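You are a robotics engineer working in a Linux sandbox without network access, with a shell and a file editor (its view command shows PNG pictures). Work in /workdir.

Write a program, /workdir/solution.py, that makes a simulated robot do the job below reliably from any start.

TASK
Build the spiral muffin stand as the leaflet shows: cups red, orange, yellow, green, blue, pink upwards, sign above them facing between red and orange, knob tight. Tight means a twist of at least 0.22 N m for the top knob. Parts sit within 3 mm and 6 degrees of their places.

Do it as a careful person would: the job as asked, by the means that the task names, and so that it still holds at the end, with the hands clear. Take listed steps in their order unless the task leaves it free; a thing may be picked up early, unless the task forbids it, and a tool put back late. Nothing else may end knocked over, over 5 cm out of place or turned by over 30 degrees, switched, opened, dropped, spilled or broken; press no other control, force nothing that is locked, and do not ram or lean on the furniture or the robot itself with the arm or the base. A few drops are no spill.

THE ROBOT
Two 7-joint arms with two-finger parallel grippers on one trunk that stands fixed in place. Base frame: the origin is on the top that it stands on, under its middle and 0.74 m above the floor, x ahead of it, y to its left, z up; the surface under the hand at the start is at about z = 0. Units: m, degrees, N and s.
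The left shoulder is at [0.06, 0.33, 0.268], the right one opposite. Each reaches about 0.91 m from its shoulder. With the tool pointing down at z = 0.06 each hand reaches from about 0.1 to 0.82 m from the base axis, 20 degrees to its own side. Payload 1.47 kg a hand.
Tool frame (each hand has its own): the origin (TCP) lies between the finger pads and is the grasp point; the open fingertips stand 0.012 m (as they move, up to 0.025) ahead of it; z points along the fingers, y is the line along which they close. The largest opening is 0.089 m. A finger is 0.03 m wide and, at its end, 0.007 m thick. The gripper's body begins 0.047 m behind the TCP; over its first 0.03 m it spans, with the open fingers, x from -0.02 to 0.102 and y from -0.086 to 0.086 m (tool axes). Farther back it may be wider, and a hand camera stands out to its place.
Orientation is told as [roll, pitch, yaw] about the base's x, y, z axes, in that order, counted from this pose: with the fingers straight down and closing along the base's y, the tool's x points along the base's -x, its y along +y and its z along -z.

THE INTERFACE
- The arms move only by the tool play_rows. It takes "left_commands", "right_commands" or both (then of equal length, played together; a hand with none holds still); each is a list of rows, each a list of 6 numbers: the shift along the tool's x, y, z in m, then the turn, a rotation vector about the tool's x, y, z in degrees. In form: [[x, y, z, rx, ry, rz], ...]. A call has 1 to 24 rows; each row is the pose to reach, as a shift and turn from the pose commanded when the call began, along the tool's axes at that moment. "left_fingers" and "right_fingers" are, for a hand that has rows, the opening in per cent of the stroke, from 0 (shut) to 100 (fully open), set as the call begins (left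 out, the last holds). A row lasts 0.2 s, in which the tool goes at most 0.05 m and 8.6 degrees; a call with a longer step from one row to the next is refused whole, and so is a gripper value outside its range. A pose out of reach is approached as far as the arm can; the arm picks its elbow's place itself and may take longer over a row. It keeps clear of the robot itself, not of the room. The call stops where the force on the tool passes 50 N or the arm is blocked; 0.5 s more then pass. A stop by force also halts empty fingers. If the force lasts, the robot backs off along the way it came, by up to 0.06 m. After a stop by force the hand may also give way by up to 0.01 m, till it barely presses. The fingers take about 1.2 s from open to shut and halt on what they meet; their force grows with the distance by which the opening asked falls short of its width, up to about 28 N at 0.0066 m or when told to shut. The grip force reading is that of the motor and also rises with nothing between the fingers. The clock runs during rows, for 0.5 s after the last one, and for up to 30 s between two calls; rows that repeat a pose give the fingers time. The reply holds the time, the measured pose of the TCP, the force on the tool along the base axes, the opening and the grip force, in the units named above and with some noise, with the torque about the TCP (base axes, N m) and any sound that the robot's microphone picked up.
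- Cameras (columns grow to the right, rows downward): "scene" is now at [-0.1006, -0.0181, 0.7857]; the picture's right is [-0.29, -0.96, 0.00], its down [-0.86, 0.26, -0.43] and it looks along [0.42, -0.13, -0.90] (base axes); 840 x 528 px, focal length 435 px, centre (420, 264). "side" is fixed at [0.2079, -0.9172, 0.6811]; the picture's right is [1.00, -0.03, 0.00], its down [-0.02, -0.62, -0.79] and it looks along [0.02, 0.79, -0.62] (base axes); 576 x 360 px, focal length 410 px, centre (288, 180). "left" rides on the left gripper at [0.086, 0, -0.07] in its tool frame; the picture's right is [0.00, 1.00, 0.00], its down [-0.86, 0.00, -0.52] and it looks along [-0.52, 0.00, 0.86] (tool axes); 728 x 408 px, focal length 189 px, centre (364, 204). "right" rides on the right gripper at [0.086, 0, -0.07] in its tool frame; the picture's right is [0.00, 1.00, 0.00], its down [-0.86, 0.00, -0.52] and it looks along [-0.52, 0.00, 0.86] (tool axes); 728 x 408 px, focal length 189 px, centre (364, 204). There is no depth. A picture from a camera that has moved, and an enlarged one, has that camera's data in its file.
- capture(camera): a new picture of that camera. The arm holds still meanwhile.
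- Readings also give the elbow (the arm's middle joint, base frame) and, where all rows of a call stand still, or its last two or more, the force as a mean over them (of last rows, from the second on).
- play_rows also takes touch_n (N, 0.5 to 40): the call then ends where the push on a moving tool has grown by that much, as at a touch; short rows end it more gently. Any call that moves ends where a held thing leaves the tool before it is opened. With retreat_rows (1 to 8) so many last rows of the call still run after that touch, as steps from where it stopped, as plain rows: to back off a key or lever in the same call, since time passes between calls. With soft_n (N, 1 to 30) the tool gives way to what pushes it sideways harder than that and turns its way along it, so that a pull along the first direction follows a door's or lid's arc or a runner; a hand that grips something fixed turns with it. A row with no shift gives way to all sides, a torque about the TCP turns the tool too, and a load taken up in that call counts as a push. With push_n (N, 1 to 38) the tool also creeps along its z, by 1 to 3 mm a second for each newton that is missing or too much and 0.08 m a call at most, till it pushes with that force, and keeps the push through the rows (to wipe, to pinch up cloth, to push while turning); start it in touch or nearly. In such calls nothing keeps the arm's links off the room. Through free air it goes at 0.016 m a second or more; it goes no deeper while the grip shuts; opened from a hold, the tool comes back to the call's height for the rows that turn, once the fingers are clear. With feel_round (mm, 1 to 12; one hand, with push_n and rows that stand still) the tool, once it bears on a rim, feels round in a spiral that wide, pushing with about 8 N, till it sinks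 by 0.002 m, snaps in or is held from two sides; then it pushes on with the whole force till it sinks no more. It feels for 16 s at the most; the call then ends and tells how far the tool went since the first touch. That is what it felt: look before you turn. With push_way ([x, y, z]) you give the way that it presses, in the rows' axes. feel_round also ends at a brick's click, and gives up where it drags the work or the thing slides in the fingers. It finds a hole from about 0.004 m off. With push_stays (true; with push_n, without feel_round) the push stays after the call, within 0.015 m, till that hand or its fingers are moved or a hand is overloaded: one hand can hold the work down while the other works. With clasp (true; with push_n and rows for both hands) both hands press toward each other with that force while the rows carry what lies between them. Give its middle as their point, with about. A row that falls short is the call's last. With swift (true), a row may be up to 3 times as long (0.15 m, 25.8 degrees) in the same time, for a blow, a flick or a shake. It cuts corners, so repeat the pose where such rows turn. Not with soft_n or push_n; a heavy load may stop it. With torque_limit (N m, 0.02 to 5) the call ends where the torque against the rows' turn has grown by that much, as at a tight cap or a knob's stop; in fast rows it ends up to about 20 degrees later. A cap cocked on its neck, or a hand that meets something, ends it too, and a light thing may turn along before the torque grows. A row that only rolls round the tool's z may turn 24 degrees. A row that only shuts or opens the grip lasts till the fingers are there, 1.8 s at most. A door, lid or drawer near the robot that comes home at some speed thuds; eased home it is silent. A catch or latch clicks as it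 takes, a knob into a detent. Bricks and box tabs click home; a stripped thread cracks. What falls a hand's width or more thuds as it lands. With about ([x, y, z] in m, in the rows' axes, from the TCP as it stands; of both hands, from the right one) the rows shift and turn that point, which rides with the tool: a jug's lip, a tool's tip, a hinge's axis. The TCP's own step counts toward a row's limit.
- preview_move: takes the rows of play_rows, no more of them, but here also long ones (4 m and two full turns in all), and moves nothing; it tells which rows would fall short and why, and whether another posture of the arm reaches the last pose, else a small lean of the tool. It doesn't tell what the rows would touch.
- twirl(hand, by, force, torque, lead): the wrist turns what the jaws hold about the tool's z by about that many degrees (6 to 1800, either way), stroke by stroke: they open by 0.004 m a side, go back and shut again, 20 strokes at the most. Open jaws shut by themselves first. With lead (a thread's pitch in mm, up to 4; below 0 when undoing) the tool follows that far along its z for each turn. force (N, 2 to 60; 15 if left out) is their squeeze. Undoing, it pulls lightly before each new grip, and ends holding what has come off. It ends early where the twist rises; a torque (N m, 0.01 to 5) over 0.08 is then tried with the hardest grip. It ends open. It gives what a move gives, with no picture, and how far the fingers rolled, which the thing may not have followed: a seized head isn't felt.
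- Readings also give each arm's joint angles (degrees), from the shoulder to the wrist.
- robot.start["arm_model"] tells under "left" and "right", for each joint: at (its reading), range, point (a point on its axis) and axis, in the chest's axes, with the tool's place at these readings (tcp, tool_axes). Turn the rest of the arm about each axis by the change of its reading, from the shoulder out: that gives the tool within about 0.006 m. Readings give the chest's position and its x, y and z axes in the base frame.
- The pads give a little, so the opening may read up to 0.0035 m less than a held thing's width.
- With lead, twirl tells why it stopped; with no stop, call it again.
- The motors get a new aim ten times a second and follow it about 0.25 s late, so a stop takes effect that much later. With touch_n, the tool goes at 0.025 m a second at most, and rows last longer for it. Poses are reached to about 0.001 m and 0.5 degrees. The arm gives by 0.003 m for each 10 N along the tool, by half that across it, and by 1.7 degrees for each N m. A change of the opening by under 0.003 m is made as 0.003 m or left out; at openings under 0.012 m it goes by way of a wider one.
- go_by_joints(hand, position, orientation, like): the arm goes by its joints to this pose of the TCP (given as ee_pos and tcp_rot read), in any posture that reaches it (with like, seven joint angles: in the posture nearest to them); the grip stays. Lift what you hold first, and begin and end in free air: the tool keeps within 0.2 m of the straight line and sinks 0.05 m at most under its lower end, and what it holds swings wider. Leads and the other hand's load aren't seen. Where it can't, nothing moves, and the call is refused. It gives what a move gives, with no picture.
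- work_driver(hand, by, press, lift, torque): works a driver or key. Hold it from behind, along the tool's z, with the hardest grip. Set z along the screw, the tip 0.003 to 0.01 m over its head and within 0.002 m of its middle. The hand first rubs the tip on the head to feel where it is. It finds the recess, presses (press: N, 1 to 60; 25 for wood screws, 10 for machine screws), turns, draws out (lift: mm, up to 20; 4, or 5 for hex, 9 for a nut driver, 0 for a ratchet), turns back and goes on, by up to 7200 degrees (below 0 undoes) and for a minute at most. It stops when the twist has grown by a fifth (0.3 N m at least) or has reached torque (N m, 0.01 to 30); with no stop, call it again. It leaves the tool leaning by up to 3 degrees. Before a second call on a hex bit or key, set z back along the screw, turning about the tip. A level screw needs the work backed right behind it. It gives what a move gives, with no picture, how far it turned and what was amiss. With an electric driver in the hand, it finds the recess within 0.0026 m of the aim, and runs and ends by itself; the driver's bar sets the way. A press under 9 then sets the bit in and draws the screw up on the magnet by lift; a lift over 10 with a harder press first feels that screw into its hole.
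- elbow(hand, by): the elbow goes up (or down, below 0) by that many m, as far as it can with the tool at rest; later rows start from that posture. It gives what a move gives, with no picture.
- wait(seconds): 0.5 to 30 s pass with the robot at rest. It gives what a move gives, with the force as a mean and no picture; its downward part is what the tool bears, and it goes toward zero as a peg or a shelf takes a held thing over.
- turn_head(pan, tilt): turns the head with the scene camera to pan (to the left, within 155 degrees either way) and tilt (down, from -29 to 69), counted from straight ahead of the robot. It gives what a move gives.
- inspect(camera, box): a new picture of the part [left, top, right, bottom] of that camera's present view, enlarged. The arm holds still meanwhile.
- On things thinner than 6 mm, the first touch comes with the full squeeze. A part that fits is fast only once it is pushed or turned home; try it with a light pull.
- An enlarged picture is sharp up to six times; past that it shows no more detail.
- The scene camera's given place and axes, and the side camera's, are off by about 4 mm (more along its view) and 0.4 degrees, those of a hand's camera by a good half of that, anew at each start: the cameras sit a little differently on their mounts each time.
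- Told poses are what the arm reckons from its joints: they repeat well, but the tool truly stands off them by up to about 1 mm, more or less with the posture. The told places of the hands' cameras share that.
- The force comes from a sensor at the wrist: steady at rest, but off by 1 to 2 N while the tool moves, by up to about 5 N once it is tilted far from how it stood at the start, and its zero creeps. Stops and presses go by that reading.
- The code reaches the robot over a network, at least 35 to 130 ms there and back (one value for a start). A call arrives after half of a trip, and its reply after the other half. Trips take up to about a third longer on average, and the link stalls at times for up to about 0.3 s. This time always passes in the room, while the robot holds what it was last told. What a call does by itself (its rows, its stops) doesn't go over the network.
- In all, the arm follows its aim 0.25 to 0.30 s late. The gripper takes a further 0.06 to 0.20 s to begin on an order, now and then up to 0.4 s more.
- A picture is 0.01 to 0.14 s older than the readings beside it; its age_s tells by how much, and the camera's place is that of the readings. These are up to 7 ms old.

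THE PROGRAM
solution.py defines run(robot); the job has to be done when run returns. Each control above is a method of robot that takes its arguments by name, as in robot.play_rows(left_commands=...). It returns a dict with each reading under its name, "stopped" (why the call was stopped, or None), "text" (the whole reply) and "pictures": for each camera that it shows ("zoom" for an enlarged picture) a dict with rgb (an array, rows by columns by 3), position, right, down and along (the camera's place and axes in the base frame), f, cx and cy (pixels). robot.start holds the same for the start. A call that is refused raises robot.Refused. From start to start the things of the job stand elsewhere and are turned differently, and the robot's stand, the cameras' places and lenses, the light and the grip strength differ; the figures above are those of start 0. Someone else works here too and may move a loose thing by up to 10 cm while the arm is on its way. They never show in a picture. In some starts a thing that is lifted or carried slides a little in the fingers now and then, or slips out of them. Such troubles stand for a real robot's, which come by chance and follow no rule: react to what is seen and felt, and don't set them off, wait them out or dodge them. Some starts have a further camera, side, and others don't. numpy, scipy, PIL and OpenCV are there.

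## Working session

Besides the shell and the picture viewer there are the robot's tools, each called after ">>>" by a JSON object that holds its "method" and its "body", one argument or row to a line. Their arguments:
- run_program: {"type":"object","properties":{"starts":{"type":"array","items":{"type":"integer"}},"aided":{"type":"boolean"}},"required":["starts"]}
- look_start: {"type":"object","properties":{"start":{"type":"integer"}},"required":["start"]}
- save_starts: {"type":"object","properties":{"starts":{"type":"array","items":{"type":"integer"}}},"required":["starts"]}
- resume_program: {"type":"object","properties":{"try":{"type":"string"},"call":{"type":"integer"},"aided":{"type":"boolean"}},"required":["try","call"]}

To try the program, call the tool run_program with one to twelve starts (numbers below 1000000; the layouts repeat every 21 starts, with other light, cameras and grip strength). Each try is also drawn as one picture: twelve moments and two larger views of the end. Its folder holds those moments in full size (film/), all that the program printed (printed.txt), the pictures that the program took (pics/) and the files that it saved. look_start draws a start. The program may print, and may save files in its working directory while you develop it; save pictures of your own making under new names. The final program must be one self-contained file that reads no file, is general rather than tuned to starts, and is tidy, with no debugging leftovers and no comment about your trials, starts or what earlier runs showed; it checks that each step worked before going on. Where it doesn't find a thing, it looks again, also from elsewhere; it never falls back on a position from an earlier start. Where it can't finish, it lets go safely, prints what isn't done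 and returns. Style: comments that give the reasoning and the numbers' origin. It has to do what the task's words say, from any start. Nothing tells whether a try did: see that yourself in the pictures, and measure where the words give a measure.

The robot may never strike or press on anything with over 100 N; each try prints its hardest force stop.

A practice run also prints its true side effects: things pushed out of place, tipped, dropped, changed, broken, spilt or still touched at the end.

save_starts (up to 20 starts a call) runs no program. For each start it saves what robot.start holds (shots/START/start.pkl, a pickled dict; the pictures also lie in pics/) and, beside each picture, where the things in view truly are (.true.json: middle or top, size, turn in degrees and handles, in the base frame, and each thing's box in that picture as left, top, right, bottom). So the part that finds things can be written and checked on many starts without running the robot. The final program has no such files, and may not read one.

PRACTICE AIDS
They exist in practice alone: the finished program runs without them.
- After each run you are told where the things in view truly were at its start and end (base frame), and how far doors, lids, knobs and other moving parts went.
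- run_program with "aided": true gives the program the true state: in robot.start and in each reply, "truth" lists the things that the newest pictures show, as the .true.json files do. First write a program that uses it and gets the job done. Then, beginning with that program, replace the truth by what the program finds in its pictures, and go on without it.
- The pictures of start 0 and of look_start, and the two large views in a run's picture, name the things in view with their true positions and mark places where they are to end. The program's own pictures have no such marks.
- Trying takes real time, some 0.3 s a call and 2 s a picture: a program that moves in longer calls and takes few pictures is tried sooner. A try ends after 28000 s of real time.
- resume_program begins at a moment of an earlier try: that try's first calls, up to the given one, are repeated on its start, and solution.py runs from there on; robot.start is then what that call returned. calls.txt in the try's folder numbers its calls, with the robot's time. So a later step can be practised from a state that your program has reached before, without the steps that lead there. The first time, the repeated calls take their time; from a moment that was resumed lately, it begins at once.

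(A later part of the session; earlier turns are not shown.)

```bash
cd /workdir; cat src/h_eyes.py src/i_plan.py
```

```text
# ---------------------------------------------------------------------------------------------
# Getting about and looking: one arm moves at a time, while the other rests out of the way.
# ---------------------------------------------------------------------------------------------
class Scout:
    def __init__(self, robot):
        self.rig = Rig(robot)
        self.room = Room(self.rig)
        self.stand = []  # the foot, its post, and what has been put on it
        self.calibrated = set()  # the hands that have measured the stand where it now stands
        self.wide_views = []
        self.watched = None  # the arms' joint angles at the last look at the stand

    def look(self, camera, points=None, margin=0.0, blockers=()):
        """A picture that knows what the robot and these parts hide."""
        view = self.rig.photo(camera, points, margin)
        balls = [self.room.trunk]
        for hand in HANDS:
            links, own = self.room.body(hand, self.rig.joints(hand))
            balls += [links] if hand == camera else [links, own]
        balls = np.concatenate(balls)
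        view.balls = balls[gap_to(view.pose[:3, 3], balls) > 0.02]
        view.blockers = [(part.kind.shape, part.pose) for part in blockers]
        if camera in HANDS:
            view.tool = self.rig.tool(camera)
            view.blockers.append((hand_shape(self.rig.opening(camera)), view.tool))
        return view

    def move_stand(self, pose):
        change = pose @ inverse(self.stand[0].pose)
        for part in self.stand:
            part.pose = change @ part.pose

    def find_stand(self, view):
        """Looks for the stand within 0.15 m of its place. The head's camera is good to about 12 mm.
        The stand scores 0.4 to 0.6, and other things under 0.3 if half of it is in view."""
        foot, unhindered = self.stand[0], copy.copy(view)
        shape, unhindered.balls, unhindered.blockers = Group(self.stand, foot.pose), view.balls[:0], []
        here = search(view, shape, [foot.pose], 0.012, 0.002)[0]
        pose = search(unhindered, shape, [foot.pose], 0.15, 0.003)[1]
        there, pose = search(view, shape, [pose], 0.004, 0.002)
        shown = len(view.edges(shape, pose)[0]) / max(len(unhindered.edges(shape, pose)[0]), 1)
        trace_watch(view, shape, foot.pose, pose, here, there, shown)
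        if there > max(0.35, here + 0.15) and shown > 0.5 and apart(pose, foot.pose) > 0.012:
            self.move_stand(pose)
            self.calibrated.clear()
            raise Trouble("the stand has been moved")

    def watch_stand(self):
        """The stand is the one tall thing that someone may move, so the head looks for it before
        and after each swing of an arm."""
        joints = np.r_[self.rig.joints("left"), self.rig.joints("right")]
        if self.watched is None or np.abs(joints - self.watched).max() > 1:
            self.watched = joints
            self.find_stand(self.look("scene"))

    def travel(self, hand, joints, load=None):
        self.watch_stand()
        self.rest(OTHER[hand])
        self.follow_route(hand, joints, load)
        self.watch_stand()

    def follow_route(self, hand, joints, load=None):
        """Where the robot refuses a swing, or takes up another posture than was asked, the way is
        planned anew from there with a wider berth. At the goal any posture will do."""
        rig, berth, goal = self.rig, 0.01, self.rig.arms[hand].frames(joints)[0, 7]
        for _ in range(6):
            route = self.room.now().route(hand, rig.joints(hand), joints, rig.opening(hand), load, berth)
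            trace("route", hand, None if route is None else route.round().astype(int).tolist())
            if route is not None:
                if all(rig.swing(hand, *ends) for ends in zip(route, route[1:])) or alike(rig.tool(hand), goal, 0.005):
                    return
                berth += 0.005
        raise NoWay(f"the {hand} arm found no free way")

    def rest(self, hand):
        if not alike(self.rig.tool(hand), self.rig.arms[hand].frames(self.room.rests[hand])[0, 7], 0.02):
            self.follow_route(hand, self.room.rests[hand])

    def choose_rests(self, shunned=None):
        """Each arm rests folded upright, swivelled as far as it can from the middle and the stand,
        or with its shoulder as far as it can from the shunned part."""
        self.room.rests = dict(self.room.rests)
        for hand, arm in self.rig.arms.items():
            joints = np.array([(swivel, -20, 0, 55, 0, 145, 0) for swivel in np.arange(-150.0, 151, 15)])
            frames = arm.frames(joints)
            balls = arm.balls(frames)[:, arm.links > 0, :2]
            space = np.minimum(np.linalg.norm(balls - self.stand[0].pose[:2, 3], axis=2), np.abs(balls[..., 1]) + 0.1).min(1)
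            if shunned:
                space = 0.3 * space + np.linalg.norm(balls - shunned.pose[:2, 3], axis=2).min(1)
            clear = np.minimum(self.room.hand_gaps(hand, frames[:, 7], STROKE, None)[0],
                               self.room.link_gaps(hand, joints, STROKE)[0])
            sector = np.cumsum(clear < 0.03)  # it can't swivel past something that is in its way
            space += sector == sector[np.abs(joints[:, 0] - self.rig.joints(hand)[0]).argmin()]
            space += 100 * clear.clip(None, 0.03) - np.abs(joints[:, 0]) / 10000
            self.room.rests[hand] = joints[space.argmax()]

    def place_camera(self, hand, eyes, axes):
        """Brings the hand's camera to whichever of these places, each with its tool axes, is easiest."""
        tools = np.array([pose_of(eye - turned @ self.rig.eyes[hand][:3, 3], turned) for eye, turned in zip(eyes, axes)])
        costs, entries = self.room.visits(hand, tools, 0.0, self.rig.opening(hand))
        costs += np.abs(entries - self.rig.joints(hand)).sum(1) / 1000
        for best in np.argsort(costs)[:min(3, np.isfinite(costs).sum())]:
            with contextlib.suppress(NoWay):
                self.travel(hand, entries[best])
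                return True
        return False

    def first_look(self):
        """Finds the foot and all that is tall before the arms swing anywhere. The hands start above
        the post's height; they go higher still and tip their cameras towards the far side. While
        something is missing, the head and the hands turn to either side and look again."""
        rig, (pan, tilt), names = self.rig, self.rig.state["head pan, tilt"], ["foot", "red tin", "green tin"]
        for aside in (0, 25, -25):
            for hand in HANDS:
                x, y, z = rig.tool(hand)[:3, 3]
                rig.glide(hand, pose_of((min(x, 0.36), y, max(z, 0.42)), turn("z", aside) @ turn("y", 20) @ TOOL_DOWN))
            if aside:
                rig.call("turn_head", pan=pan + aside, tilt=tilt)
            self.wide_views += [self.look(camera) for camera in (*HANDS, "scene")]
            found = take_stock(self.wide_views, names)
            if len(found) == len(names):
                break
        if aside:
            rig.call("turn_head", pan=pan, tilt=tilt)
        for foot in (part for part in found if part.kind is FOOT):
            self.stand = [foot, Part("post", POST, foot.pose)]
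        if not self.stand:
            raise Trouble("the foot is not to be seen")
        self.room.parts = found + self.stand[1:]
        self.room.set_clutter(map_clutter(self.wide_views, found))

    def calibrate(self, hand):
        """Looks at the post from three sides, from above and from close by. Only the right mount of
        the camera makes the views agree: the near tip tells its shift, and the far foot its turn."""
        foot, far, near = self.stand[0], [], []
        towards = np.degrees(np.arctan2(*(foot.pose[:2, 3] - self.rig.arms[hand].shoulder[:2])[::-1]))
        for side in (-100, 0, 100):
            ways = towards + side + np.array([0, -15, 15, -30, 30, -45, 45])
            for views, tilt, eye, (height, radius) in ((far, 0, (0.09, 0.39), (0.17, 0.085)), (near, 30, (0.11, 0.34), (0.22, 0.03))):
                axes = [turn("z", way) @ turn("y", -tilt) @ TOOL_DOWN for way in ways]
                if self.place_camera(hand, foot.pose[:3, 3] - eye[0] * heading(ways) + eye[1] * UP, axes):
                    if not far + near:  # an arm may have hidden it from the head
                        self.find_stand(self.look(hand))
                    views.append(self.look(hand, foot.pose[:3, 3] + height * UP, radius))
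        if len(far) < 2:
            raise Trouble(f"the {hand} camera can't get round the post")
        pose, stand, upper = foot.pose, Group(self.stand, foot.pose), Group(self.stand[1:], foot.pose)
        mount_play = np.array([0.002, 0.002, 0.003, 0.2, 0.2, 0.2])  # as the robot's data tell
        for views, shape, reach in ((far, FOOT.shape, 0.012), (far, stand, 0.003), (far + near, stand, 0.003), (far + near, stand, 0.0015)):
            pose, change = refine(views, shape, pose, on_table(POST, 0.01, 5), reach, mount_play)
            for view in far + near:
                view.pose = view.pose @ nudge(change)
            if shape is FOOT.shape:
                turns = [pose @ upright(0, 0, 0, angle) for angle in range(-30, 30, 3)]
                pose = max(turns, key=lambda turned: sum(search(view, upper, [turned], 0.003, 0.0007)[0] for view in far + near))
        supports = [support(view, stand, pose) for view in views]
        trace("calibrate", hand, pose, np.array(supports), change_of(inverse(far[0].told) @ far[0].pose))
        trace_fit("calibrate", views, stand, pose)
        if min(supports) < 0.3:
            raise Trouble("the views of the post do not agree")
        self.rig.mounts[hand] = change_of(inverse(far[0].told) @ far[0].pose)
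        self.move_stand(pose)
        self.calibrated.add(hand)

    def survey(self, names):
        """Finds the named parts from half a metre up: over both halves of the table, and from
        further places for as long as one is missing."""
        tins = [part for part in self.room.parts if part.kind is TIN]
        middle = np.mean([tin.pose[1, 3] for tin in tins]) if len(tins) == 2 else 0.0
        places = [(0.27, 0.22), (0.27, -0.22), (0.1, -0.45), (0.1, 0.45), (0.1, 0.15), (0.1, -0.15),
                  (0.45, -0.2), (0.45, 0.2), (0.3, 0.5), (0.3, -0.5)]
        axes = [turn("z", yaw) @ turn("y", 15) @ TOOL_DOWN for yaw in (0, 20, -20, 160, 180, 200)]
        views, found, mapping = [], [], len(self.stand) == 2
        for count in range(len(places)):
            # A missing part is likeliest to be near where it was last seen.
            lost = [part.pose[:2, 3] - (0, middle) for part in self.room.parts if part.name in names and part not in self.stand
                    and all(other.name != part.name or apart(other.pose, part.pose) > 0.02 for other in found)]
            if lost and count >= 2:
                places.sort(key=lambda place: np.linalg.norm(np.subtract(lost, place), axis=1).min())
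            x, y = places.pop(0)
            eye = np.array([x, middle + y, 0.52])
            hand = HANDS[int((y if count < 2 else eye[1]) < 0)]
            if hand not in self.calibrated:
                self.calibrate(hand)
            if self.place_camera(hand, [eye] * len(axes), axes):
                views.append(self.look(hand, eye * (1, 1, 0), 0.29, self.stand[1:]))
                if mapping and count < 2:
                    self.wide_views.append(self.look(hand))
            if count:
                found = take_stock(views, names)
                if len(found) == len(names):
                    break
        self.room.parts = tins + self.stand + found
        trace_stock(found, names, views)
        if mapping:
            self.room.set_clutter(map_clutter(self.wide_views, self.room.parts))


# ---------------------------------------------------------------------------------------------
# Planning: which hand takes which part with which grip.
# ---------------------------------------------------------------------------------------------
LIFT = 0.055  # the straight way over a part on the table: enough to clear the others
HOVER = POST_TIP + 0.06  # a part's underside comes to the stand at this height
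SLANT = 38  # what goes far down the post is held at this tilt, so that the post passes the gripper's body


def leaflet():
    """The steps: each part's name and its pose on the foot, with x along the lowest arm."""
    arms = [upright(0, 0, FOOT_TOP + THICK.height + i * ARM.height, 60 * i) for i in range(6)]
    top = arms[-1][2, 3] + ARM.height
    return [("thick collar", upright(0, 0, FOOT_TOP, 0)), *(("arm", pose) for pose in arms),
            *((colour + " cup", pose @ upright(PEG_OUT, 0, PEG_SEAT, 0)) for colour, pose in zip(COLOURS, arms)),
            ("sign", upright(0, 0, top, 30)), ("thin collar", upright(0, 0, top + SIGN.height, 0)),
            ("knob", upright(0, 0, top + SIGN.height + THIN.height, 0))]


STEPS = leaflet()
TURNS = {name: index for index, (name, _) in enumerate(STEPS)}  # the last step that needs each name


@functools.cache
def grips_of(kind):
    """The ways to hold a kind: rows of azimuth, tilt and whether it suits the stand; the tool's
    poses; and the part's outline in the tool's frame. An arm's bar must not point at the camera,
    and the sign is held across its face."""
    azimuths = {ARM: range(-150, 151, 10), ARM_END: (0, 180), SIGN: (90, 270)}.get(kind, range(0, 360, 15))
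    for_stand, for_table = {
        THICK: ((SLANT,), (0, 20, -20)), ARM: ((SLANT,), (0, 20)), ARM_END: ((), (0, 10, -10)),
        CUP: ((0, 20, -20, 30, SLANT), (-SLANT,)), SIGN: ((0, 15, -15, 30), (-30,)),
        THIN: ((0,), (15, -15, 30, -30)), KNOB: ((0,), (20, -20, SLANT))}[kind]
    grips = np.array([(azimuth, tilt, tilt in for_stand) for tilt in for_stand + for_table for azimuth in azimuths])
    grasps = np.array([grasp_of(kind, *grip[:2]) for grip in grips])
    return grips, grasps, np.array([apply(inverse(grasp), kind.shape.points[::8]) for grasp in grasps])


def opening_for(kind):
    return round(kind.width + 0.016, 3)


def stands_on_table(pose):
    return pose[2, 3] < FOOT_TOP / 2


@dataclass
class Plan:
    cost: float
    hand: str
    part: Part
    kind: Kind  # tells how it is held
    spin: float  # turns the part's frame, by one of its symmetries, to suit the grasp
    grasp: np.ndarray
    fetch_joints: np.ndarray
    place_joints: np.ndarray
    target: np.ndarray
    rests: dict


@dataclass
class Access:
    """For each hand and grip: the cost of coming down to a part at this pose, and the joint angles to begin with."""
    kind: Kind
    pose: np.ndarray
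    rests: dict
    costs: np.ndarray
    joints: np.ndarray

    def __bool__(self):
        return bool(np.isfinite(self.costs).any())


def pair(part, fetching, placing, extra=0.0):
    """The easiest plan that joins these two accesses with one grip, or None."""
    kind, (grips, grasps, _) = fetching.kind, grips_of(fetching.kind)
    spins = grips[:, None, 0] - grips[:, 0]
    same = (grips[:, None, 1] == grips[:, 1]) & (spins % (kind.period or 1) == 0)
    costs = fetching.costs[:, :, None] + placing.costs[:, None] + np.where(same, np.abs(grips[:, 1]) / 100, np.inf)
    costs += np.abs(fetching.joints[:, :, None] - placing.joints[:, None]).sum(3) / 1000 + extra
    side, i, j = best = np.unravel_index(costs.argmin(), costs.shape)
    if np.isinf(costs[best]):
        return None
    return Plan(costs[best], HANDS[side], part, kind, spins[i, j], grasps[j],
                fetching.joints[side, i], placing.joints[side, j], placing.pose, fetching.rests)


def cheapest(plans):
    return min(filter(None, plans), key=lambda plan: plan.cost, default=None)


class Planner(Scout):
    @property
    def done(self):
        """How many steps are done."""
        return max(len(self.stand) - 2, 0)

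    @property
    def loose(self):
        return [part for part in self.room.parts if part.kind is not TIN and part not in self.stand]

    @contextlib.contextmanager
    def foreseen(self, count, gone=(), yaw=0):
        """Within this the room is as it will be after that many steps, without the parts that are gone."""
        real, frame = (self.room.parts, self.stand), self.stand[0].pose @ upright(0, 0, 0, yaw)
        coming = [Part(name, KIT[name], frame @ place) for name, place in STEPS[self.done:count]]
        self.room.parts, self.stand = [part for part in real[0] if part not in gone] + coming, real[1] + coming
        try:
            yield frame
        finally:
            self.room.parts, self.stand = real

    def bearers(self, pose):
        """What of the stand a part at that pose touches, or slides along."""
        if stands_on_table(pose):
            return []
        if apart(pose, self.stand[0].pose) < PEG_OUT / 2:
            return [self.stand[1], [part for part in self.stand if part.kind not in (CUP, POST)][-1]]
        arms = [part for part in self.stand if part.kind is ARM]
        return [min(arms, key=lambda arm: abs(arm.pose[2, 3] + PEG_SEAT - pose[2, 3]))]

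    def access(self, kind, pose, spared=(), any_grip=False):
        grips, grasps, loads = grips_of(kind)
        tried = (grips[:, 2] > 0) | any_grip
        rise = LIFT if stands_on_table(pose) else HOVER - pose[2, 3]
        access = Access(kind, pose, self.room.rests, np.full((2, len(grips)), np.inf), np.zeros((2, len(grips), 7)))
        for side, hand in enumerate(HANDS):
            access.costs[side, tried], access.joints[side, tried] = self.room.visits(
                hand, pose @ grasps[tried], rise, opening_for(kind), loads[tried], [*spared, *self.bearers(pose)])
        return access

    def fetchings(self, part):
        """All accesses to a loose part, with any grip."""
        kinds = (ARM, ARM_END) if part.kind is ARM else (part.kind,)
        return filter(None, (self.access(kind, part.pose, [part], any_grip=True) for kind in kinds))

    def direct(self, parts, step):
        """The easiest way to take one of these like parts to its place on the stand in one grip, or None."""
        placing = self.access(parts[0].kind, self.stand[0].pose @ STEPS[step][1], parts[:len(parts) == 1])
        return cheapest(pair(part, self.access(part.kind, part.pose, [part]), placing) for part in parts if placing)

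    def somehow(self, planning, parts, step):
        """Plans with the arms at their usual rests, and failing that with them turned away from a part."""
        for shunned in (None, *parts) if parts else ():
            self.choose_rests(shunned)
            plan = planning([shunned] if shunned else parts, step)
            if plan:
                return plan
        return None

    def cramped(self, parts, count, limit, gone=()):
        """Those of the parts that would cost more than the limit to take after that many steps."""
        self.choose_rests()
        found = []
        for part in (part for part in parts if apart(part.pose, self.stand[0].pose) < 0.3):
            with self.foreseen(count, [*gone, *(other for other in self.loose if TURNS[other.name] < TURNS[part.name])]):
                if not any(fetching.costs.min() < limit for fetching in self.fetchings(part)):
                    found.append(part)
        return found

    def free_places(self, kind):
        """Poses on the table with room all round, the roomiest first, and those in front before those aside."""
        places = np.array([upright(x, y, 0, yaw) for x in np.arange(0.16, 0.58, 0.04) for y in np.arange(-0.52, 0.53, 0.04)
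                           for yaw in range(0, 360, 60 if kind.period > 60 else 360)])
        solids, middle = Part("", kind, np.eye(4)).solids(), self.stand[0].pose[:2, 3]
        around = np.r_[self.room.solids(), self.room.trunk, [(*middle, 0, PEG_OUT + 0.06, 0, 0)]] + (0, 0, 0, 0.03, 0.3, 0)
        centres = carry(places, solids[:, :3])
        gaps = np.minimum(least_gap(centres, solids[:, 3], around), self.room.clutter_gap(centres, solids[:, 3] + 0.03))
        order = np.argsort(0.1 * np.hypot(places[:, 0, 3] - 0.33, places[:, 1, 3]) - gaps)
        return places[order[gaps[order] > -0.015]]

    def detour(self, parts, step):
        """A plan that takes one of the parts to a place on the table from which it can go onto the
        stand at that step, or None."""
        kind, plans = parts[0].kind, []
        fetchings = [(part, fetching) for part in parts for fetching in self.fetchings(part)]
        with self.foreseen(step, parts) as frame:
            placing = self.access(kind, frame @ STEPS[step][1])
        for count, place in enumerate(self.free_places(kind)[:150] if placing and fetchings else ()):
            with self.foreseen(step):
                onward = pair(parts[0], self.access(kind, place), placing)
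            if onward:
                plans += [pair(part, fetching, self.access(fetching.kind, place, any_grip=True), onward.cost)
                          for part, fetching in fetchings]
            if any(plans) and count >= 10:
                break
        return cheapest(plans)

    def choose_spiral(self):
        """The lowest arm may point along any of the post's six flats. Takes the one that leaves the
        hands most room for the cups and the sign, and turns the foot's frame to it."""
        costs = {yaw: [] for yaw in range(0, 360, 60)}
        for yaw, (step, (name, place)) in itertools.product(costs, enumerate(STEPS)):
            if KIT[name] in (CUP, SIGN):
                with self.foreseen(step, self.loose, yaw) as frame:
                    costs[yaw].append(min(self.access(KIT[name], frame @ place).costs.min(), 100))
        trace("spiral", np.round(list(costs.values()), 1).tolist())
        self.move_stand(self.stand[0].pose @ upright(0, 0, 0, min(costs, key=lambda yaw: np.square(costs[yaw]).sum())))

    def best_move(self):
        """The plan for the next part. Of the arms, those go first that the growing stand would shut
        in; any other part that it would shut in is moved out beforehand."""
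        step, name = self.done, STEPS[self.done][0]
        parts = [part for part in self.loose if part.name == name]
        if not parts:
            raise Trouble(f"the {name} is not to be seen")
        urgent = self.cramped(parts, TURNS[name], 2) if len(parts) > 1 else []
        plan = self.somehow(self.direct, urgent, step) or self.somehow(self.direct, parts, step)
        if plan:
            for part in self.cramped([part for part in self.loose if part is not plan.part], step + 1, 4, [plan.part]):
                detour = self.somehow(self.detour, [part], step + 1 if part.kind is ARM else TURNS[part.name])
                if detour:
                    return detour
        plan = plan or self.somehow(self.detour, urgent, step) or self.somehow(self.detour, parts, step)
        if not plan:
            raise Trouble(f"no hand can take the {name} to its place")
        return plan

    def next_move(self):
        """The best move for which the arm also finds a way with the part in its hand."""
        for _ in range(6):
            plan = self.best_move()
            room, load = copy.copy(self.room), apply(inverse(plan.grasp), plan.kind.shape.points[::8])
            room.parts, room.rests = [part for part in room.parts if part is not plan.part], plan.rests
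            if room.route(plan.hand, plan.fetch_joints, plan.place_joints, opening_for(plan.kind), load) is not None:
                return plan
            self.room.barred[plan.hand].append(plan.part.pose @ upright(0, 0, 0, plan.spin) @ plan.grasp)
        raise Trouble(f"no way was found for the {plan.part.name}")
```

```bash
cd /workdir; cat src/j_job.py
```

```text
# ---------------------------------------------------------------------------------------------
# The job.
# ---------------------------------------------------------------------------------------------
TWIST = 0.3  # N m for the knob: the 0.22 asked for, and a margin for the sensor
THREAD = 1.25  # mm, the pitch of the M8 stud
GUARD = 8  # N: a move in what should be free air ends at this touch, well over the sensor's errors


@dataclass
class Load:
    hand: str
    part: Part
    pose: np.ndarray  # in the tool's frame

    def outline(self):
        return apply(self.pose, self.part.kind.shape.points[::8])


class Job(Planner):
    def __init__(self, robot):
        super().__init__(robot)
        self.load = None
        self.way_out = None  # the hand that has gone down to something, its opening, and where it began
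        self.zero = np.zeros(3)  # the force reading with the load in free air

    # ----- Moving -----

    def begin_visit(self, hand, joints, goal, kind):
        """Brings the hand to these joint angles, from which it can come straight down to the goal."""
        try:
            self.travel(hand, joints, self.load.outline() if self.load else None)
            if not (self.room.descends(hand, goal, opening_for(kind)) and self.rig.reaches(hand, goal)):
                raise NoWay(f"the {hand} hand can't get down to its place")
        except NoWay:
            self.room.barred[hand].append(goal)
            raise
        self.way_out = hand, opening_for(kind), self.rig.tool(hand)[2, 3]
        self.track_load()

    def end_visit(self, **options):
        """Back up the straight way that the hand came down."""
        hand, _, height = self.way_out
        tool = self.rig.tool(hand)
        stop = self.rig.glide(hand, shifted(tool, max(height - tool[2, 3], 0) * UP), 0.02, **options)
        self.track_load()
        if stop:
            raise Trouble(f"the {hand} hand was stopped on its way up: {stop}")
        self.way_out = None

    def track_load(self):
        if self.load:
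            part, hand = self.load.part, self.load.hand
            part.pose = self.rig.tool(hand) @ self.load.pose
            if self.rig.width(hand) < part.kind.width - 0.006:
                self.load = None
                raise Trouble(f"the {part.name} slipped out of the fingers")

    def move_load(self, pose, *pace, **options):
        """A straight move that brings the load to that pose. Gives the reason of a stop, or None."""
        stop = self.rig.glide(self.load.hand, pose @ inverse(self.load.pose), *pace, **options)
        self.track_load()
        return stop

    # ----- Taking a part -----

    def locate(self, hand, part, reach):
        """Measures a part on the table from close by."""
        kind, near = part.kind, [other for other in self.room.parts if other is not part and apart(other.pose, part.pose) < 0.16]
        view = self.look(hand, apply(part.pose, kind.shape.points), reach + 0.008, near)
        turns = np.arange(-30, 30, 4) if kind.period == 60 and reach > 0.005 else (-4, 0, 4) if kind.period else (0,)
        pose = search(view, kind.shape, [part.pose @ upright(0, 0, 0, angle) for angle in turns], reach, 0.001)[1]
        pose = refine([view], kind.shape, pose, on_table(kind, 0.003, 5))[0]
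        trace("locate", part.name, pose, support(view, kind.shape, pose), "moved", change_of(inverse(part.pose) @ pose), truth_error(part, pose))
        trace_fit("locate " + part.name, [view], kind.shape, pose)
        if support(view, kind.shape, pose) < 0.45:
            raise Trouble(f"the {part.name} is not where it was seen")
        part.pose = pose

    def fetch(self, plan):
        """Takes the part and carries it to where its straight way down begins."""
        rig, hand, part, kind = self.rig, plan.hand, plan.part, plan.kind
        self.room.rests, part.kind = plan.rests, kind
        trace("PLAN", part.name, hand, plan.cost, part.pose, "grasp", plan.grasp[:3, 2])
        part.pose = part.pose @ upright(0, 0, 0, plan.spin)
        rig.jaws(hand, opening_for(kind))
        self.begin_visit(hand, plan.fetch_joints, part.pose @ plan.grasp, kind)
        for reach, height, row in ((0.012, max(kind.height + 0.012, 0.03), 0.005), (0.004, 0.0, 0.004)):
            self.locate(hand, part, reach)
            if rig.glide(hand, shifted(part.pose @ plan.grasp, height * UP), row, touch_n=4):
                raise Trouble(f"something is in the way of the fingers at the {part.name}")
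        rig.jaws(hand, 0.0)
        trace("gripped", rig.width(hand), rig.state[hand + "_grasp_force"], rig.force(hand), "off", change_of(inverse(part.pose @ plan.grasp) @ rig.tool(hand)))
        if not -0.004 < rig.width(hand) - kind.width < 0.002:
            raise Trouble(f"the fingers did not close on the {part.name}")
        self.load = Load(hand, part, inverse(rig.tool(hand)) @ part.pose)
        self.load.pose[1, 3] -= apply(self.load.pose, (kind.middle, 0, kind.height))[1]  # the fingers have centred it
        self.room.parts.remove(part)
        self.end_visit()
        self.begin_visit(hand, plan.place_joints, plan.target @ plan.grasp, kind)

    def check_grip(self, view, target):
        """Measures how the load sits in the fingers. If it has slid, the hand must still fit at the target."""
        hand, part, pose = self.load.hand, self.load.part, self.load.pose
        frame = pose_of(apply(pose, part.kind.height * UP), turn("y", np.degrees(np.arctan2(pose[0, 2], pose[2, 2]))))
        shape = Group([Part(part.name, part.kind, pose)], frame)
        score, fitted = fit_held(view.from_tool(), shape, frame, bool(part.kind.period))
        trace("in hand", part.name, change_of(inverse(frame) @ fitted), score, self.rig.width(hand), truth_error(part, view.tool @ pose))
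        trace_fit("held " + part.name, [view.from_tool()], shape, fitted)
        if score < 0.3:
            raise Trouble(f"the {part.name} is not seen in the fingers as it was gripped")
        self.load.pose = fitted @ inverse(frame) @ pose
        self.track_load()
        if not alike(fitted, frame, 0.003):
            goal, opening = target @ inverse(self.load.pose), opening_for(part.kind)
            gap = self.room.hand_gaps(hand, goal[None], opening, None, self.bearers(target), HOVER - target[2, 3])[0][0]
            if gap < 0.004 or not self.room.descends(hand, goal, opening):
                raise Trouble(f"the {part.name} has slid too far in the fingers")

    # ----- Putting it on -----

    def line_up(self, place):
        """Measures the post, or a cup's peg, from two heights, in the same pictures as the load, so
        that the camera's errors cancel. Leaves the load just over it, and gives its target."""
        part, foot, target, views = self.load.part, self.stand[0], self.stand[0].pose @ place, []
        if part.kind is CUP:
            marks = self.bearers(target)
            frame, heights = marks[0].pose @ upright(PEG_OUT, 0, PEG_SEAT, 0), (0.1, 0.055)
        else:
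            marks = [other for other in self.stand[1:] if other.kind in (POST, THIN, SIGN)]
            frame, heights = foot.pose @ upright(0, 0, POST_TIP - 0.01, 0), (0.065, 0.025)
        for height in heights:
            if self.move_load(pose_of(frame[:3, 3] + height * UP, target[:3, :3]), 0.005, touch_n=GUARD):
                raise Trouble(f"something is in the way of the {part.name}")
            shown = np.r_[apply(part.pose, part.kind.shape.points), [frame[:3, 3] - 0.02 * UP]]
            views.append(self.look(self.load.hand, shown, 0.012))
            self.check_grip(views[-1], target)
            views[-1].blockers += [(other.kind.shape, other.pose) for other in (*self.stand, part) if other not in marks]
        shape = Group(marks, frame)
        pose = search(views[0], shape, [frame], 0.008, 0.0007)[1]
        pose = refine(views, shape, pose, np.array([0.003, 0.003, 0.001, 0, 0, 0.5]))[0]
        trace("line up", part.name, change_of(inverse(frame) @ pose), *(support(view, shape, pose) for view in views))
        trace_fit("line up " + part.name, views, shape, pose)
        if max(support(view, shape, pose) for view in views) < 0.35:
            self.calibrated.clear()
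            raise Trouble(f"the place for the {part.name} is not where it was seen")
        if part.kind is CUP:
            target = pose_of(pose[:3, 3], target[:3, :3])
        else:
            self.move_stand(upright(*pose[:2, 3], 0, yaw_of(pose)))
            target = shifted(foot.pose @ place, (pose[2, 3] - frame[2, 3]) * UP)
        for _ in range(2):  # the second move takes out what the first one missed
            self.move_load(pose_of(pose[:3, 3] + 0.014 * UP, target[:3, :3]))
        return target

    def push(self):
        return self.rig.force(self.load.hand) - self.zero

    def feel_down(self, height, limit):
        """Lets the load down in steps of 2 mm at the most, till it is at that height or stands firm
        against limit newtons. The arm gives 0.25 mm a newton downwards and 0.15 sideways; each
        step gives way a little more than that to the sideways push, so the post leads the load."""
        part, stalls = self.load.part, 0
        while part.pose[2, 3] > height and stalls < 3:
            before, push = part.pose[2, 3], self.push()
            self.move_load(shifted(part.pose, 0.0002 * push * (1, 1, 0) - min(0.00025 * (limit - push[2]), 0.002) * UP))
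            trace("  feel", part.pose[2, 3], self.push(), np.array(self.rig.state[self.load.hand + "_wrist_torque"]))
            stalls = stalls + 1 if before - part.pose[2, 3] < 0.0003 else 0
        return part.pose[2, 3] <= height

    def run_down(self, height, touch):
        """Lets the load down quickly, in stretches of 40 mm; tells whether it met nothing."""
        part = self.load.part
        while part.pose[2, 3] > height + 0.001:
            way = 0.0002 * self.push() * (1, 1, 0) - min(part.pose[2, 3] - height, 0.04) * UP
            stop = self.move_load(shifted(part.pose, way), 0.005 if touch > 5 else 0.002, touch_n=touch)
            trace("  run", part.pose[2, 3], self.push(), np.array(self.rig.state[self.load.hand + "_wrist_torque"]), "touch" if stop else "")
            if stop:
                return False
        return True

    def slide_on(self, seat):
        """The post's tapered tip centres a part, but one that is turned too far stops on its
        shoulder; it is then tried 4, 8 and 12 degrees to either side."""
        part = self.load.part
        if not self.run_down(POST_SHOULDER + 0.005, 4) and part.pose[2, 3] > POST_TIP - 0.008:
            raise Trouble(f"the {part.name} has missed the post")
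        for twist in (4, -8, 12, -16, 20, -24, None):
            if self.feel_down(max(POST_SHOULDER - 0.005, seat - 0.001), 8) or part.pose[2, 3] < seat + 0.001:
                break
            if twist is None:
                raise Trouble(f"the {part.name} does not go onto the post")
            self.move_load(shifted(part.pose, 0.004 * UP) @ upright(0, 0, 0, twist))
        while not self.run_down(seat + 0.003, 9):
            if not self.feel_down(max(part.pose[2, 3] - 0.005, seat + 0.003), 12):
                raise Trouble(f"the {part.name} sticks on the post")
        if seat < POST_SHOULDER - 0.005:
            self.feel_down(seat - 0.002, 4)

    def peg_on(self, seat):
        """A cup's socket has 1.2 mm of play; if it stops on the peg's tip, places round that are tried."""
        part, aim = self.load.part, self.load.part.pose
        for shift in (np.zeros(3), *(0.0016 * RING[::2])):
            self.move_load(shifted(aim, shift))
            self.run_down(seat + 0.003, 3)
            if part.pose[2, 3] < seat + 0.006:
                self.feel_down(seat - 0.002, 3)
            if part.pose[2, 3] < seat + 0.002:
                return
            self.move_load(shifted(part.pose, (aim[2, 3] - part.pose[2, 3]) * UP))
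        raise Trouble(f"the {part.name} does not go onto its peg")

    def screw_on(self):
        """Sets the knob on the stud and turns it, three turns at a time; about six bring it home."""
        hand = self.load.hand
        self.run_down(POST_TIP - 0.005, 3)
        trace("knob touches", self.load.part.pose)
        self.load = None
        for _ in range(6):
            stop = self.rig.call("twirl", hand=hand, by=1080, force=15, torque=TWIST, lead=THREAD)
            trace("twirl", stop, self.rig.tool(hand)[:3, 3], self.rig.state.get("fingers rolled"))
            if stop and "rose to the torque" in stop:
                return
        raise Trouble("the knob does not get tight")

    def let_go(self):
        self.load = None
        self.rig.jaws(*self.way_out[:2])

    def set_down(self, place):
        part = self.load.part
        self.move_load(shifted(place, 0.02 * UP))
        self.zero = self.rig.force(self.load.hand)
        self.run_down(-0.005, 3)
        self.let_go()
        part.pose, part.kind = place, KIT[part.name]
        self.room.parts.append(part)
        self.end_visit()

    def check_seat(self, hand, part, target):
        """Looks whether a part sits within the 3 mm and 6 degrees allowed; if so its step is done."""
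        shape, view = part.kind.shape, self.look(hand, apply(target, part.kind.shape.points), 0.01, self.stand)
        play = (0.001, 0.001, 0.002, 2, 2, 0) if part.kind is CUP else (0.0003, 0.0003, 0.002, 0, 0.5, 2 * bool(part.kind.period))
        pose = refine([view], shape, target, np.array(play), 0.003)[0]
        shift, angle = np.linalg.norm(change_of(inverse(target) @ pose).reshape(2, 3), axis=1)
        trace("seat", part.name, change_of(inverse(target) @ pose), support(view, shape, pose), truth_error(part, target))
        trace_fit("seat " + part.name, [view], shape, pose)
        if support(view, shape, pose) < 0.35 or shift > 0.003 or angle > 6:
            raise Trouble(f"the {part.name} is not seen in its place")
        part.pose = upright(*target[:3, 3], yaw_of(pose))
        self.stand.append(part)
        self.room.parts.append(part)

    def put_on(self):
        hand, part = self.load.hand, self.load.part
        target = self.line_up(STEPS[self.done][1])
        self.zero = self.rig.force(hand)
        if part.kind is KNOB:
            self.screw_on()
        elif part.kind is CUP:
            self.peg_on(target[2, 3])
        else:
            self.slide_on(target[2, 3])
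        self.let_go()
        self.rig.glide(hand, shifted(self.rig.tool(hand), 0.05 * UP), 0.015)
        self.check_seat(hand, part, target)
        self.end_visit()

    # ----- The whole job -----

    def free_hands(self):
        """Back into free air with empty hands; a load goes back onto the table."""
        with contextlib.suppress(Trouble):
            self.track_load()
            if self.way_out and self.load:
                self.end_visit(touch_n=12)  # what sticks on the post is left there, or the stand would be lifted
        if self.way_out:
            self.let_go()
            self.end_visit()
        if self.load:
            hand, kind = self.load.hand, self.load.part.kind
            places = self.free_places(kind)[:100]
            costs, entries = self.room.visits(hand, places @ inverse(self.load.pose), LIFT, opening_for(kind),
                                              np.array([self.load.outline()] * len(places)))
            if not np.isfinite(costs.min()):
                raise Trouble(f"there is no place to put the {self.load.part.name} down")
            self.begin_visit(hand, entries[costs.argmin()], places[costs.argmin()] @ inverse(self.load.pose), kind)
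            self.set_down(places[costs.argmin()])

    def recount(self):
        """If the next part is missing from the table, it may have slid into its place on the stand."""
        name, place = STEPS[self.done]
        if name != "knob" and sum(part.name == name for part in self.loose) <= TURNS[name] - self.done:
            target, ways = self.stand[0].pose @ place, np.arange(0, 360, 30.0)
            eyes = target[:3, 3] * (1, 1, 0) - 0.12 * heading(ways) + 0.35 * UP
            for hand in sorted(self.calibrated):
                if self.place_camera(hand, eyes, [turn("z", way) @ TOOL_DOWN for way in ways]):
                    with contextlib.suppress(Trouble):
                        return self.check_seat(hand, Part(name, KIT[name], target), target)

    def get_ready(self):
        """At the start and after any trouble: empty hands, and a new look at everything."""
        self.free_hands()
        if not self.stand:
            self.first_look()
        self.choose_rests()
        self.survey([name for name, _ in STEPS[self.done:]])
        self.recount()
        if self.done < 2:
            self.choose_spiral()

    def build(self):
        """Goes on for as long as six attempts or moves at the most lead to each further step."""
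        ready, attempts = False, [0] * len(STEPS)
        while self.done < len(STEPS):
            attempts[self.done] += 1
            try:
                if not ready:
                    self.get_ready()
                    ready = True
                plan = self.next_move()
                self.fetch(plan)
                if stands_on_table(plan.target):
                    self.set_down(plan.target)
                else:
                    self.put_on()
            except Trouble as trouble:
                trace("TROUBLE", trouble)
                ready = False
                if self.done < len(STEPS) and attempts[self.done] >= 6:
                    raise


def run(robot):
    job = Job(robot)
    try:
        job.build()
        print("The muffin stand is built.")
    except Trouble as trouble:
        print(f"Gave up: {trouble}. Not done: {', '.join(name for name, _ in STEPS[job.done:])}.")
    for tidy in (job.free_hands, *(functools.partial(job.rest, hand) for hand in HANDS)):
        with contextlib.suppress(Trouble):
            tidy()
```

```bash
cd /workdir; ls runs | tail -12; for s in 10 28 23 27; do echo == $s; grep -n -A22 "PLAN knob" runs/027_start$s/log.txt | grep -v route | cut -c1-220 | head -40; done
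```

```text
023_start1
024_start1
025_start1
026_start1
027_start1
027_start10
027_start12
027_start23
027_start25
027_start27
027_start28
027_start29
== 10
425:1132.0 #784 PLAN knob right 1.696 <359.0 95.7 0.0 y0.0 l0.0> grasp [0 0 -1]
428-1144.3 #790    swing off right [-28 -2 10 82 -5 101 40] [-32 -2 14 82 -4 102 40]
429-1148.9 #796 locate knob <358.5 96.4 0.0 y-150.0 l0.0> 0.8696 moved [0.08 -0.80 0.00 mm 0.00 0.00 0.00] 
430-1152.2 #798 locate knob <358.4 96.4 0.0 y-150.0 l0.0> 0.7456 moved [0.06 -0.08 0.00 mm 0.00 0.00 0.00] 
431-1156.6 #800 gripped 0.0335 27.8 [0.1 0.1 0.1] off [-0.50 0.16 0.29 mm 0.30 -0.20 0.10]
433-1167.5 #809 in hand knob [0.28 1.17 0.31 mm 0.00 0.02 -0.00] 0.7172 0.0333 
434-1170.7 #811 in hand knob [0.00 -0.10 0.28 mm 0.00 2.01 -0.00] 0.6655 0.0333 
435-1170.7 #811 line up knob [1.09 1.01 -1.27 mm 0.00 0.00 -0.05] 0.8086 0.7468
436-1174.9 #814   run 0.2421 [0.3 0.9 -0.9] [0.11 -0.03 0] touch
437-1174.9 #814 knob touches <259.2 233.6 242.1 y-147.7 l0.1>
438-1241.9 #815 twirl None [0.2587 0.2333 0.2809] 960
439-1320.2 #816    STOP twirl the grip shut on nothing
440-1320.2 #816 twirl the grip shut on nothing [0.2606 0.2337 0.2885] 796
441-1322.3 #817    STOP twirl the jaws are shut, and hold nothing
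442-1322.3 #817 twirl the jaws are shut, and hold nothing [0.2607 0.2337 0.2885] 0
443-1324.5 #818    STOP twirl the jaws are shut, and hold nothing
444-1324.5 #818 twirl the jaws are shut, and hold nothing [0.2607 0.2337 0.2885] 0
445-1326.7 #819    STOP twirl the jaws are shut, and hold nothing
446-1326.7 #819 twirl the jaws are shut, and hold nothing [0.2607 0.2337 0.2885] 0
447-1328.8 #820    STOP twirl the jaws are shut, and hold nothing
== 28
407: 983.1 #729 PLAN knob right 1.516 <382.3 57.4 0.0 y0.0 l0.0> grasp [0 0 -1]
410- 994.4 #736    swing off right [-18 -2 27 95 -3 88 75] [-23 -3 31 95 -2 88 75]
411- 996.4 #737    swing off right [1 3 35 108 -4 70 99] [-8 4 43 108 -4 71 99]
412- 998.9 #742 locate knob <382.6 57.5 0.0 y-105.0 l0.0> 0.8348 moved [-0.12 0.31 0.00 mm 0.00 0.00 0.00] 
413-1001.5 #744 locate knob <382.6 57.4 0.0 y-105.0 l0.0> 0.693 moved [0.07 0.05 0.00 mm 0.00 0.00 0.00] 
414-1006.6 #746 gripped 0.0337 21.9 [-0.2 0.1 0.4] off [-0.25 -0.36 0.09 mm 0.20 -0.30 -0.20]
416-1014.3 #754 in hand knob [-0.06 0.86 0.11 mm 0.00 0.10 -0.00] 0.7664 0.0337 
417-1017.4 #756 in hand knob [0.11 0.00 0.23 mm -0.00 1.93 0.00] 0.8362 0.0337 
418-1017.4 #756 line up knob [-0.12 -1.96 -1.39 mm 0.00 0.00 0.81] 0.8338 0.7034
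419-1021.5 #759   run 0.2435 [0 -0.1 1.6] [-0.04 -0.05 -0.06] touch
420-1021.5 #759 knob touches <287.5 201.5 243.5 y-89.1 l0.2>
421-1084.8 #760 twirl None [0.2892 0.1991 0.2823] 940
422-1150.0 #761    STOP twirl the grip shut on nothing
423-1150.0 #761 twirl the grip shut on nothing [0.2894 0.1991 0.2896] 670
424-1152.1 #762    STOP twirl the jaws are shut, and hold nothing
425-1152.1 #762 twirl the jaws are shut, and hold nothing [0.2894 0.1991 0.2896] 0
426-1154.2 #763    STOP twirl the jaws are shut, and hold nothing
427-1154.2 #763 twirl the jaws are shut, and hold nothing [0.2894 0.1991 0.2896] 0
428-1156.3 #764    STOP twirl the jaws are shut, and hold nothing
429-1156.3 #764 twirl the jaws are shut, and hold nothing [0.2894 0.1991 0.2896] 0
== 23
442:1154.6 #839 PLAN knob right 1.924 <456.1 -282.3 0.0 y0.0 l0.0> grasp [0 0 -1]
444-1162.3 #844    swing off left [-15 -2 -3 58 4 124 57] [8 -2 -24 58 3 124 58]
447-1173.8 #854 locate knob <454.7 -282.6 0.0 y-90.0 l0.0> 0.8761 moved [0.25 -1.33 0.00 mm 0.00 0.00 0.00] 
448-1176.4 #856 locate knob <454.9 -282.4 0.0 y-90.0 l0.0> 0.7168 moved [-0.17 0.14 0.00 mm 0.00 0.00 0.00] 
449-1180.8 #858 gripped 0.0336 28.1 [-1 0.6 0.1] off [0.04 -0.62 0.29 mm -0.20 0.20 -0.10]
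451-1190.0 #867 in hand knob [-0.67 -1.12 -0.23 mm -0.00 0.07 0.00] 0.699 0.0336 
452-1193.2 #869 in hand knob [-0.22 0.00 -1.26 mm -0.00 0.22 0.00] 0.7167 0.0336 
453-1193.2 #869 line up knob [1.47 -0.07 -1.12 mm 0.00 0.00 0.21] 0.8366 0.775
454-1197.4 #872   run 0.238 [0 0.2 0.1] [-0.15 -0.09 0.02] 
455-1197.4 #872 knob touches <268.8 -195.2 238.0 y-33.9 l0.1>
456-1261.6 #873 twirl None [0.2664 -0.1941 0.273] 970
457-1325.1 #874 twirl None [0.2674 -0.1949 0.2684] 900
458-1371.3 #875    STOP twirl the twist at the wrist rose to the torque asked for
459-1371.3 #875 twirl the twist at the wrist rose to the torque asked for [0.2675 -0.1948 0.2666] 363
460-1373.8 #878 seat knob [0.20 -0.36 0.52 mm -0.00 0.07 -0.00] 0.6897 
462-1378.4 #881 END real 1797 s
463-1378.4 #881 watch here min/med 0.4201 0.5893 gain max 0.03671
== 27
466:1230.6 #860 PLAN knob right 2.446 <367.5 28.6 0.0 y0.0 l0.0> grasp [0 0 -1]
468-1235.8 #867 locate knob <365.8 28.4 0.0 y-105.0 l0.0> 0.7931 moved [0.64 -1.55 0.00 mm 0.00 0.00 0.00] 
469-1238.2 #869 locate knob <366.2 28.5 0.0 y-105.0 l0.0> 0.7345 moved [-0.18 0.36 0.00 mm 0.00 0.00 0.00] 
470-1242.6 #871 gripped 0.0341 27.9 [0.1 0.1 0.1] off [-0.32 0.05 -0.01 mm -0.00 -0.20 -0.10]
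472-1248.5 #878 in hand knob [0.36 -0.74 0.03 mm -0.00 0.02 0.00] 0.7143 0.0341 
473-1251.4 #880 in hand knob [0.02 0.12 0.03 mm 0.00 0.09 -0.00] 0.7333 0.0341 
474-1251.4 #880 line up knob [-0.05 0.24 -0.74 mm 0.00 0.00 -0.04] 0.8182 0.6866
475-1255.8 #883   run 0.2377 [0 0.2 -0.2] [-0.02 0.05 0] 
476-1255.8 #883 knob touches <228.4 98.6 237.7 y-124.6 l0.4>
477-1321.5 #884 twirl None [0.2292 0.0975 0.2716] 990
478-1386.6 #885 twirl None [0.2286 0.0972 0.268] 900
479-1433.5 #886    STOP twirl the twist at the wrist rose to the torque asked for
480-1433.5 #886 twirl the twist at the wrist rose to the torque asked for [0.2292 0.0972 0.2666] 365
481-1435.9 #889 seat knob [-0.04 -0.16 -0.39 mm -0.00 0.11 -0.00] 0.8053 
483-1442.7 #894 END real 1964 s
484-1442.7 #894 watch here min/med 0.3417 0.5117 gain max 0.04979
```

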